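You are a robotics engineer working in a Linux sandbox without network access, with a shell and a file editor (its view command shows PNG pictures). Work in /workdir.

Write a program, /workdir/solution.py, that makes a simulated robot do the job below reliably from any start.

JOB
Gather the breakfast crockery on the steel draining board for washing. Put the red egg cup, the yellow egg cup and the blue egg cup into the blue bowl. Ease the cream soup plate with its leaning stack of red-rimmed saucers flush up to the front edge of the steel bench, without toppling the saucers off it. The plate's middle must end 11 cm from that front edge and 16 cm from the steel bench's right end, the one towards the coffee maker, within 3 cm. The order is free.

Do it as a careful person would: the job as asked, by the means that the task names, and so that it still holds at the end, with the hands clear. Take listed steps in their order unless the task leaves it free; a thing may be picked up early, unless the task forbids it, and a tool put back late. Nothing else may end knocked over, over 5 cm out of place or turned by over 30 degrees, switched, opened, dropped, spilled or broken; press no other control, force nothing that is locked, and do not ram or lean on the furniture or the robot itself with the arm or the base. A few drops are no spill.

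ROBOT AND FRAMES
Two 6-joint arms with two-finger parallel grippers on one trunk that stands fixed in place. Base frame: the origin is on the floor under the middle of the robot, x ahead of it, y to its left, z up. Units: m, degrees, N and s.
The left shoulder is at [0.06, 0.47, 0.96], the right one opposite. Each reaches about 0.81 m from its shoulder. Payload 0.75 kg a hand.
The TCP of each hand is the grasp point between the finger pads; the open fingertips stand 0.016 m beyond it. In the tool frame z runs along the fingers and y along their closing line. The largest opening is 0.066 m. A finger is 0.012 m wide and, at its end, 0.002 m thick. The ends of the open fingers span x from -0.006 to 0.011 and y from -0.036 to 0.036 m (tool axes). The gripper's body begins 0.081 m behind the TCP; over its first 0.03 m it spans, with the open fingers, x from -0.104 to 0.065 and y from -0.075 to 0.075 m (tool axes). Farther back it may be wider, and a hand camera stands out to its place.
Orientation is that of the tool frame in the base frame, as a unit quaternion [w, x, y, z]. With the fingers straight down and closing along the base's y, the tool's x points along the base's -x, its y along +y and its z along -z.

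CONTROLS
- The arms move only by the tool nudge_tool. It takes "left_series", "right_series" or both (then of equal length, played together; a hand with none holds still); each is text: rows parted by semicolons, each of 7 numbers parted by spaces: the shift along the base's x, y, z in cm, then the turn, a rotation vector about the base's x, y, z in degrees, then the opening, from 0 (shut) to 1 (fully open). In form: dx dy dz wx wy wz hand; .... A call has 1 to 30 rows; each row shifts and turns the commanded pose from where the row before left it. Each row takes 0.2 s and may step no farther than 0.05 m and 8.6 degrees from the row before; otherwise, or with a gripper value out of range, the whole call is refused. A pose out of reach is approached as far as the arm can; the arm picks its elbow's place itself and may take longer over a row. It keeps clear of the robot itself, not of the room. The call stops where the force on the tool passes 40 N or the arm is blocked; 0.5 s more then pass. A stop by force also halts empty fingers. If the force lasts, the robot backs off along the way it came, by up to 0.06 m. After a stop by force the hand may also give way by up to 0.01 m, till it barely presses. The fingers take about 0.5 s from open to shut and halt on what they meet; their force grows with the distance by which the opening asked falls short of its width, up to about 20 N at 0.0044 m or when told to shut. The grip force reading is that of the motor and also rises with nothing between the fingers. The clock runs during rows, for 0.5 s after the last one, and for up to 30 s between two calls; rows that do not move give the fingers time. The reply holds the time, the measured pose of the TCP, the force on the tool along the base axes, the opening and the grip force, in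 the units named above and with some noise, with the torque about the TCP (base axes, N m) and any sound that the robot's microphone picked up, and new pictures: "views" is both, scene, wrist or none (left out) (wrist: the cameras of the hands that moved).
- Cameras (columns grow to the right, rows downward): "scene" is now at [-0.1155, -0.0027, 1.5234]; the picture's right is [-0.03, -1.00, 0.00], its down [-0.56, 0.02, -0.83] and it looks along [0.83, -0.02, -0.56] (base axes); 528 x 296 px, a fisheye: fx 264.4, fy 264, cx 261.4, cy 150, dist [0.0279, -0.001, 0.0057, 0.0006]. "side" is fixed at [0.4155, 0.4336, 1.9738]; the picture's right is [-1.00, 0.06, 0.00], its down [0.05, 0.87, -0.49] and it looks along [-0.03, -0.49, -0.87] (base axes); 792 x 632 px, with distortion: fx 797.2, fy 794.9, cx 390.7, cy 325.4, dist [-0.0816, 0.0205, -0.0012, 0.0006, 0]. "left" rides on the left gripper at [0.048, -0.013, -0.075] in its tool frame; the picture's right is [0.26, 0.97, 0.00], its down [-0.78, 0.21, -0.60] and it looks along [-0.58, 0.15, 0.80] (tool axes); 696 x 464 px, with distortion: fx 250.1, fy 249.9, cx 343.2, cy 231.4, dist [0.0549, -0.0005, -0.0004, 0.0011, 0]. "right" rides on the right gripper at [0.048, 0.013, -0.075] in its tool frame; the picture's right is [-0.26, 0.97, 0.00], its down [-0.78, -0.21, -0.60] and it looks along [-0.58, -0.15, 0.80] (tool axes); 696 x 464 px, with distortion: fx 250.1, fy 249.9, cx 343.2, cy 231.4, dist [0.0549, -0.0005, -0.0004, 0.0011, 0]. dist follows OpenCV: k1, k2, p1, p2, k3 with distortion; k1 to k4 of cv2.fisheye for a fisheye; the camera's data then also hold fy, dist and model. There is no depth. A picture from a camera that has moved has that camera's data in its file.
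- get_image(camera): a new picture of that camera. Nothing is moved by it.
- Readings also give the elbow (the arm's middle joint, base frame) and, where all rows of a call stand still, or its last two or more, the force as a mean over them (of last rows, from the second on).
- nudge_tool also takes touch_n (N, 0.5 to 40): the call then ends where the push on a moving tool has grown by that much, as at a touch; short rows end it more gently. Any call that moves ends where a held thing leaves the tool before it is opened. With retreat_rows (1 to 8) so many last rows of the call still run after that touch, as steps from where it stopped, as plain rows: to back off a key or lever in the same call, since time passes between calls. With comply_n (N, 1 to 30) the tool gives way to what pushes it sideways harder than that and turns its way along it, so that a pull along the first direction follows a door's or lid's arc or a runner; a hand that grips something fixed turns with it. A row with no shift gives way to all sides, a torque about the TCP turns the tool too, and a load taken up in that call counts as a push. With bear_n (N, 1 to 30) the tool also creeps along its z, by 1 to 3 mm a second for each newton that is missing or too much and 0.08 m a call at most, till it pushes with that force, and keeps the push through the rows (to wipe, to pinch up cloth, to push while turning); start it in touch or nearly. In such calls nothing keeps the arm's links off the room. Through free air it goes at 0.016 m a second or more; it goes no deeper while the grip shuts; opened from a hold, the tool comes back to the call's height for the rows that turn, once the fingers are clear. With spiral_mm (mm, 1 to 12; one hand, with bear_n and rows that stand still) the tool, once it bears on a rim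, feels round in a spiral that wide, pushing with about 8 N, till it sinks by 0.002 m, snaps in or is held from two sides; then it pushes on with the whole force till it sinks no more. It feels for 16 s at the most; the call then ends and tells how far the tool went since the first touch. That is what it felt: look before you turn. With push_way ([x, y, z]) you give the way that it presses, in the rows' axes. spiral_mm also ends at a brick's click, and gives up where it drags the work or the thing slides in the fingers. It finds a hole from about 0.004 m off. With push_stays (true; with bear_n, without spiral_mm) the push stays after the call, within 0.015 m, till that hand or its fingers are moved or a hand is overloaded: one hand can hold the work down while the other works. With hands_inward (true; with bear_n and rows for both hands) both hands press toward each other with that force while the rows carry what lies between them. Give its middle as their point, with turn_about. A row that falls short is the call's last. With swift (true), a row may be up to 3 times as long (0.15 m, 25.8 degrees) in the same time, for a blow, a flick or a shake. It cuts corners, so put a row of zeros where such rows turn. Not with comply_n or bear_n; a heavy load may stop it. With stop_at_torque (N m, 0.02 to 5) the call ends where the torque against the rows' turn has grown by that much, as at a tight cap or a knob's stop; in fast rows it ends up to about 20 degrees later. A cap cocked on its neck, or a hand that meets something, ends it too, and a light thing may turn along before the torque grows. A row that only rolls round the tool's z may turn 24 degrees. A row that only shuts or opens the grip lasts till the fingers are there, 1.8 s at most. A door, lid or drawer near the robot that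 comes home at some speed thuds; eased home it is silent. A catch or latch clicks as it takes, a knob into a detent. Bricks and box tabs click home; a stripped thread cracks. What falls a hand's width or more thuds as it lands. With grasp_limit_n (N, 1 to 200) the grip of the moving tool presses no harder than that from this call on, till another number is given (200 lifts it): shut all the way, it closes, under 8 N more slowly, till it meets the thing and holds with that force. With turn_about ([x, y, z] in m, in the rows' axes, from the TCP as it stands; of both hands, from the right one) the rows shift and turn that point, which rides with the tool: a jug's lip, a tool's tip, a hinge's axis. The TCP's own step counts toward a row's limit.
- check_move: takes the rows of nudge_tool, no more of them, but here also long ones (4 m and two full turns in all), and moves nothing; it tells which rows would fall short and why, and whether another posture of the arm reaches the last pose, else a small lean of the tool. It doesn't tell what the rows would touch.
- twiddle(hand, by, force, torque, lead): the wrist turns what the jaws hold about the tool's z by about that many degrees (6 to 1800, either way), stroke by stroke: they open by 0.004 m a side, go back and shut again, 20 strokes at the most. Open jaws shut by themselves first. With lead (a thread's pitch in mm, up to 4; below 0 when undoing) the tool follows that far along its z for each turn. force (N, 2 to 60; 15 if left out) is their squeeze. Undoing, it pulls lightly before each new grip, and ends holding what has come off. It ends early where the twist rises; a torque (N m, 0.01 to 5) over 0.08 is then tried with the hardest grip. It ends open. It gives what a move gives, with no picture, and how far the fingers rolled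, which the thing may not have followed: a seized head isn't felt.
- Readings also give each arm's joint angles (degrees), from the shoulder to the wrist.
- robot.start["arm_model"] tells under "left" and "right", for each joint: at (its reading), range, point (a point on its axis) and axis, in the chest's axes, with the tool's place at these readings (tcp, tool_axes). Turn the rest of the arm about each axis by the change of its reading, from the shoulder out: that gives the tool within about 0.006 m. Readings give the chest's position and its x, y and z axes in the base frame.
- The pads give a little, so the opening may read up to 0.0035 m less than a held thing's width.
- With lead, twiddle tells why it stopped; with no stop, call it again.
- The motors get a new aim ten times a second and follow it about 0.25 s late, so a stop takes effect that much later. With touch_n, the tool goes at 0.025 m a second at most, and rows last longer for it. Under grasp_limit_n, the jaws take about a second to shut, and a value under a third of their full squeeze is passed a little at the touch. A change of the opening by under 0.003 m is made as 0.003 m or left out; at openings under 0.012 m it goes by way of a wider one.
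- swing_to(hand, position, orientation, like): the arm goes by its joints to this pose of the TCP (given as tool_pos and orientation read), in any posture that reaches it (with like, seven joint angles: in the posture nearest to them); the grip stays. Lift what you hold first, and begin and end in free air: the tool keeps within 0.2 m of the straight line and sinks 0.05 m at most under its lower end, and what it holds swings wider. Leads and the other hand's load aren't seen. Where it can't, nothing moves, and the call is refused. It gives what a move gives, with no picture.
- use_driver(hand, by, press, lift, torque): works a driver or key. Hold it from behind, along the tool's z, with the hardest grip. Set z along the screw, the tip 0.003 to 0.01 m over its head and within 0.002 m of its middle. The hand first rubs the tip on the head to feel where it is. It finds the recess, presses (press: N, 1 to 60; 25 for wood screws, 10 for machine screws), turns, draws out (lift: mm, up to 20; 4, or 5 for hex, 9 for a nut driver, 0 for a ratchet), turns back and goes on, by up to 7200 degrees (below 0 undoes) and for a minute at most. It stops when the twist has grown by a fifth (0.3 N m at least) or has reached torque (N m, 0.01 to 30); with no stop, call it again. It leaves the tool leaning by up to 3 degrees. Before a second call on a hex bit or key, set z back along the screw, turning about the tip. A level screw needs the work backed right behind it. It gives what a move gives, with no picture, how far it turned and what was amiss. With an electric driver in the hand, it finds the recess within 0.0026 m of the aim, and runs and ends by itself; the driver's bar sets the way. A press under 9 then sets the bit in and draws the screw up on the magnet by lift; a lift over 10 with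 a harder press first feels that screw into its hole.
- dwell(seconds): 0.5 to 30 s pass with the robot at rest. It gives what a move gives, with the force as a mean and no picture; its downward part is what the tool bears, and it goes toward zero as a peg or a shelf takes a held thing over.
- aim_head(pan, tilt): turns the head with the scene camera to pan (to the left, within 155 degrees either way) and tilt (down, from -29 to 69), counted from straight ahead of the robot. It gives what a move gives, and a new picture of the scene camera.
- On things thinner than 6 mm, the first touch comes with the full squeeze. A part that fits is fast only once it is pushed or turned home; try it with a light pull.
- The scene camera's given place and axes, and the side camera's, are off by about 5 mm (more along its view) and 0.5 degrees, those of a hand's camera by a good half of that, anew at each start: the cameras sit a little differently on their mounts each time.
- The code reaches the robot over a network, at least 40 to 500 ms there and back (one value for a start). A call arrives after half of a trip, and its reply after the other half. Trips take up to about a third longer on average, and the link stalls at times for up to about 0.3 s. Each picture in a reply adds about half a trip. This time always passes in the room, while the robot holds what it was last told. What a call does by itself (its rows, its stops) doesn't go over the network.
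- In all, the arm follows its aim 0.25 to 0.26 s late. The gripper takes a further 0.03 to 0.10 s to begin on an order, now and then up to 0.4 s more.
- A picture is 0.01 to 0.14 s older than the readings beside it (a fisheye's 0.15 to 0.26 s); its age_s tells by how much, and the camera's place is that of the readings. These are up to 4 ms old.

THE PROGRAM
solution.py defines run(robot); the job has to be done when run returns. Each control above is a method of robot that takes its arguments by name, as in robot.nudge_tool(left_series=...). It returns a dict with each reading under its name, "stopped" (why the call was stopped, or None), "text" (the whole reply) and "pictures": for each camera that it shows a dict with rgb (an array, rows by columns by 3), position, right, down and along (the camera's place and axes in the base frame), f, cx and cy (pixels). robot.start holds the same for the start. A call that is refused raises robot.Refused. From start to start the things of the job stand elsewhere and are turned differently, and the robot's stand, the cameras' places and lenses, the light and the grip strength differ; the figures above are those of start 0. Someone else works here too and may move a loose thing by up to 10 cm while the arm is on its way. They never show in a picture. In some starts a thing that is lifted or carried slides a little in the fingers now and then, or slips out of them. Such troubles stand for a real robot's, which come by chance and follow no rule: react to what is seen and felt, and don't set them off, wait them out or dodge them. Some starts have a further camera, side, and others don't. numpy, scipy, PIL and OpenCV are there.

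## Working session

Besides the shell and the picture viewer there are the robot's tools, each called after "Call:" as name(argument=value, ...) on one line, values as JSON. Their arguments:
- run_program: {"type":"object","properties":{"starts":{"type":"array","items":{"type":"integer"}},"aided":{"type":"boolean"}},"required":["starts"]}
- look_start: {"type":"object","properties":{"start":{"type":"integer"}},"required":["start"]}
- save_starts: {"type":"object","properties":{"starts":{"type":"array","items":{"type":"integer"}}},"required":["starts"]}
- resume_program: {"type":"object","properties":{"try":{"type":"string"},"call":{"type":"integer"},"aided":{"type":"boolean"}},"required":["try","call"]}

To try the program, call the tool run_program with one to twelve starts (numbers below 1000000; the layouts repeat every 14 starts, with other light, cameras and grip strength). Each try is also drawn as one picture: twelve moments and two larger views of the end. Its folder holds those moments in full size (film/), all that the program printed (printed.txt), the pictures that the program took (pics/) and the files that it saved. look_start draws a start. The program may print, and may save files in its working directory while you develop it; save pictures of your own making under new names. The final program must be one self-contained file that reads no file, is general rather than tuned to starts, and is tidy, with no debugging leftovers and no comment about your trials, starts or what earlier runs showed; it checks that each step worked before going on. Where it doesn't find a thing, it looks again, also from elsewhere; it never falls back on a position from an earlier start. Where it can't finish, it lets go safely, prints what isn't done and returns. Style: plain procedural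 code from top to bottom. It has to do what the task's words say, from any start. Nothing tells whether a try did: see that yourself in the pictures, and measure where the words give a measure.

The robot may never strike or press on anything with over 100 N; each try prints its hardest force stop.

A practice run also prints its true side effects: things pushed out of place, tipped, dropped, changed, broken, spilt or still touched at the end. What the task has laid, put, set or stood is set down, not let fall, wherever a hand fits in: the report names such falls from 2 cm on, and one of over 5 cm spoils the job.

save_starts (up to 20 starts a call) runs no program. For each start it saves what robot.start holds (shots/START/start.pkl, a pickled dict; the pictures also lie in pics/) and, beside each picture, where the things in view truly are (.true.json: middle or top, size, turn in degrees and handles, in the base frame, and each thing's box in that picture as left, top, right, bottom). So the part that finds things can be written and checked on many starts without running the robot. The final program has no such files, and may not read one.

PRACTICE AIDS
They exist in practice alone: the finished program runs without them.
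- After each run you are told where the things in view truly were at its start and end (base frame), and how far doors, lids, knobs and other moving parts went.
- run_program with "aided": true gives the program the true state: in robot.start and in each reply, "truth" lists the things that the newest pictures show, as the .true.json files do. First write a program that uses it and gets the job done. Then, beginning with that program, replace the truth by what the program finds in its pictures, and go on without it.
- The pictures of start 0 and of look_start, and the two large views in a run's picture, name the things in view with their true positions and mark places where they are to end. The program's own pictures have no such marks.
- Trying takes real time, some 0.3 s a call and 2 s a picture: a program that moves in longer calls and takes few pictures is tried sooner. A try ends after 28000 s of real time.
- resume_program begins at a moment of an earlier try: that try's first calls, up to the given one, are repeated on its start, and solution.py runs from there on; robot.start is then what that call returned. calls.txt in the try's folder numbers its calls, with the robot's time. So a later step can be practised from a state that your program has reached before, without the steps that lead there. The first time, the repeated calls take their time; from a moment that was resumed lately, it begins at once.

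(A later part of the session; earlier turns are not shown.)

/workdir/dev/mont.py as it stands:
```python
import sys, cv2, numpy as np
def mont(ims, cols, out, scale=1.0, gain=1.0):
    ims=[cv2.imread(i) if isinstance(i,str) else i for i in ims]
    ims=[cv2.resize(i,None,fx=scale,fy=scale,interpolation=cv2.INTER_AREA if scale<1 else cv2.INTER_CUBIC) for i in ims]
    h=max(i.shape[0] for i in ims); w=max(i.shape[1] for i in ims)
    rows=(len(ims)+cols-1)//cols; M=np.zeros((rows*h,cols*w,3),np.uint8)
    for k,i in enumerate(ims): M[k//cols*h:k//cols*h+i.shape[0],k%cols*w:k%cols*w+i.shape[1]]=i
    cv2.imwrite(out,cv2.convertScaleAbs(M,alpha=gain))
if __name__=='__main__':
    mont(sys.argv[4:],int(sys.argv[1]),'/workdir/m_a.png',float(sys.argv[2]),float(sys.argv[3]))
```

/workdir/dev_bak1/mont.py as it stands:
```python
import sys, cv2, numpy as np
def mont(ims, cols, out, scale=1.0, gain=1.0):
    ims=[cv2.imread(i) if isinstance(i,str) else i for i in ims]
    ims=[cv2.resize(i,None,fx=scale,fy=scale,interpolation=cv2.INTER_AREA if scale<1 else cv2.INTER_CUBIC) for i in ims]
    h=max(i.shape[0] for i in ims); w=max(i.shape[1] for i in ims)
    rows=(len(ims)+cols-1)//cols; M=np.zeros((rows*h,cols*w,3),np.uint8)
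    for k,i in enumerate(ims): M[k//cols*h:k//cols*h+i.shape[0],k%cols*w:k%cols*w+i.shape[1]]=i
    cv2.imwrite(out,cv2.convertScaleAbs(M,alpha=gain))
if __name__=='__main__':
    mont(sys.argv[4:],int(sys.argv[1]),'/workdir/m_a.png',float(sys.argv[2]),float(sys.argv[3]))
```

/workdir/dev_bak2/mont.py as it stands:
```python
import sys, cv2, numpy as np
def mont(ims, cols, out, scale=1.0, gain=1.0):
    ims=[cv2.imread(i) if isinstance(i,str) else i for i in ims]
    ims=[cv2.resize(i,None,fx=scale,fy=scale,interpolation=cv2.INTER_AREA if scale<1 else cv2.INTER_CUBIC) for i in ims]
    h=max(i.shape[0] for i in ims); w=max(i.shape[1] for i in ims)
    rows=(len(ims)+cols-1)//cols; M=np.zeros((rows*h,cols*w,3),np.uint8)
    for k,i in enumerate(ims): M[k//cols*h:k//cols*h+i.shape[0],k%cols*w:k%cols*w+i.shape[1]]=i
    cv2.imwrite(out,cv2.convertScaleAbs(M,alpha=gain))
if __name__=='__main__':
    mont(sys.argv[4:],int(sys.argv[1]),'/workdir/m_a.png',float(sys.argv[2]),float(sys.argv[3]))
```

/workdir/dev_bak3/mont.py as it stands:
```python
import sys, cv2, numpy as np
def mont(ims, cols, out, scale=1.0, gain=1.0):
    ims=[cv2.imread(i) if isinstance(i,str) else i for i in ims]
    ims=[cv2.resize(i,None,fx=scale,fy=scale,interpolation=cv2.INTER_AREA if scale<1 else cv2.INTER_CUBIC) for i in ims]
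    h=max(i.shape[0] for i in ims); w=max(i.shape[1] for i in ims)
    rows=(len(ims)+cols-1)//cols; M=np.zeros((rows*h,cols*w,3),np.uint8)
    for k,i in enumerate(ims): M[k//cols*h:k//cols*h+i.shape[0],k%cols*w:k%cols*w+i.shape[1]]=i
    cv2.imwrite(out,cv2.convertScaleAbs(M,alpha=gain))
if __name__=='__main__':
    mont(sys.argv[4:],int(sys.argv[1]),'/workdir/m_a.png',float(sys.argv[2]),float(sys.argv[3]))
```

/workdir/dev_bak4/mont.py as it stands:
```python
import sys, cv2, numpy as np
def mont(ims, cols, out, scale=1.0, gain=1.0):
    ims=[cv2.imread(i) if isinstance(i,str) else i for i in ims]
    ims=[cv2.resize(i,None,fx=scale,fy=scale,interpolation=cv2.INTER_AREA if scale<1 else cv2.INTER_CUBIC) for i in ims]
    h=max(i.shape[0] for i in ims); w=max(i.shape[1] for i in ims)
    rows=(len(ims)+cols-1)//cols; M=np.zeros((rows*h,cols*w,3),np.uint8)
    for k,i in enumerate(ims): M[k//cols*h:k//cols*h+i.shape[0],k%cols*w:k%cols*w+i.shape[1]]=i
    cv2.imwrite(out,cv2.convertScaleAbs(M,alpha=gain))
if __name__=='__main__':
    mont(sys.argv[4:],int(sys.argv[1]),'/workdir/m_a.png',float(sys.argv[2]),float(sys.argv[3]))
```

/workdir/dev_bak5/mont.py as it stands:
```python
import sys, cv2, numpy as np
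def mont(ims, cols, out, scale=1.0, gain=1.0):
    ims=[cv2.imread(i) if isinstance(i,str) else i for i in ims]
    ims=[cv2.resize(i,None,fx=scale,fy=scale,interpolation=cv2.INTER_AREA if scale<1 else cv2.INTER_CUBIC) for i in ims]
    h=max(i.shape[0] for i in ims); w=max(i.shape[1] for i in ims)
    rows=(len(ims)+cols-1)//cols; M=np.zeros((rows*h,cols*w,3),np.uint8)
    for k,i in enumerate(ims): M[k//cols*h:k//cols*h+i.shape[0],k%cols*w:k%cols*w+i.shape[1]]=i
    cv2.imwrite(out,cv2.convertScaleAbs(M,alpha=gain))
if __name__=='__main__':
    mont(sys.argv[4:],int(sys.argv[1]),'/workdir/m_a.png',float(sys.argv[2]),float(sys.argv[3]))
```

```bash
cd /workdir/runs; for s in 137 145; do echo == $s; grep -n -i -B3 -A2 'stop\|force' 032_start$s/calls.txt | head -20; done; awk '{print NF}' 032_start137/calls.txt | sort | uniq -c; ls 032_start137/film; grep -h -B1 -i 'force on\|overload\|stopped' 0[123]*/verbose.txt | grep -i 'force' | cut -c1-150 | tail -12
cd ../dev; python - <<'E'
import glob,cv2
from mont import mont
ims=[]
for s in range(136,148):
    fs=sorted(glob.glob(f'/workdir/runs/032_start{s}/pics/*_scene.png'))
    im=cv2.imread(fs[-1]); im=cv2.resize(cv2.convertScaleAbs(im[50:215,170:390],alpha=1.4),None,fx=1.7,fy=1.7,interpolation=cv2.INTER_CUBIC)
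    cv2.putText(im,str(s),(3,22),0,0.7,(0,255,255),2); ims.append(im)
mont(ims,4,'/workdir/m_b.png',1.0)
E
```

```text
== 137
== 145
    154 4
00_0s.png
01_14s.png
02_30s.png
03_55s.png
04_86s.png
05_101s.png
06_140s.png
07_167s.png
08_195s.png
09_242s.png
10_275s.png
11_308s.png
  l t261 to [ 632   94 1030] tilt45 err [ 13  -7 -19] F32 w41.4 stopped in row 2 (left hand): the force on the tool passed its limit at 40 N (the read
  l t420 to [ 399   20 1010] tilt45 err [245  69 -58] F25 w40.0 stopped in row 3 (left hand): the force on the tool passed its limit at 40 N (the read
  l t48 to [ 624   84 1025] tilt40 err [  0  -2 -14] F13 w66.0 stopped in row 2 (left hand): the force on the tool passed its limit at 40 N (the readi
  l t56 to [ 525   89 1099] tilt30 err [  6  -3 -21] F25 w66.0 stopped in row 25 (left hand): the force on the tool passed its limit at 40 N (the read
  l t42 to [639  63 962] tilt40 err [0 2 8] F30 w40.6 stopped in row 1 (left hand): the force on the tool passed its limit at 40 N (the readings are f
  l t44 to [636  65 956] tilt40 err [ 0 -2 -7] F31 w40.6 stopped in row 1 (left hand): the force on the tool passed its limit at 40 N (the readings ar
```

View /workdir/m_b.png

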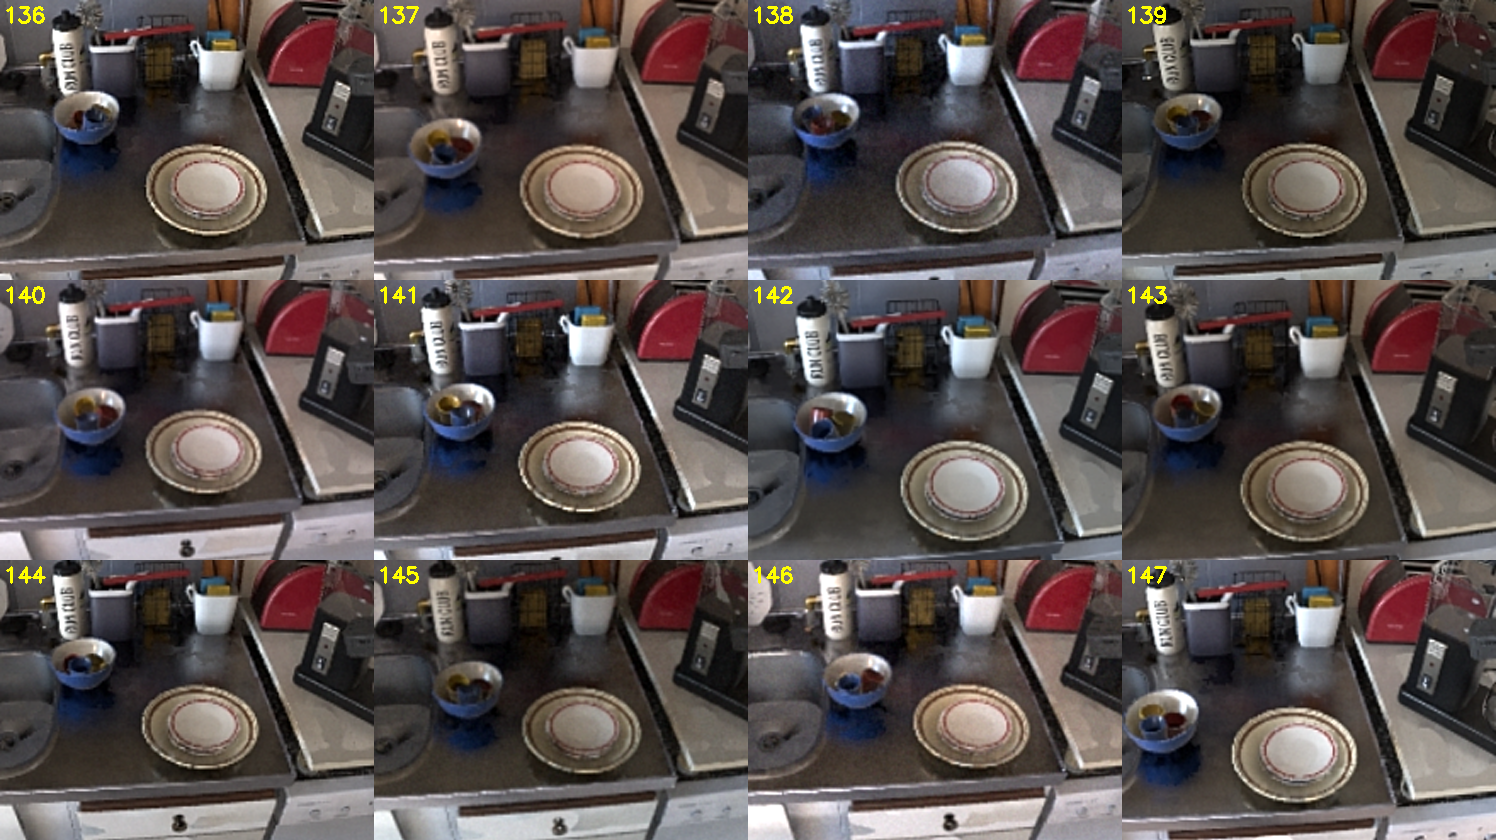

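```bash
cd /workdir; cmp solution.py runs/032_start147/solution.py && echo "same as tried"; grep -n 'open(\|pickle\|truth\|_LOG\|hook' solution.py; python -m pyflakes solution.py 2>/dev/null; wc -l solution.py
```

```text
same as tried
1104 solution.py
```

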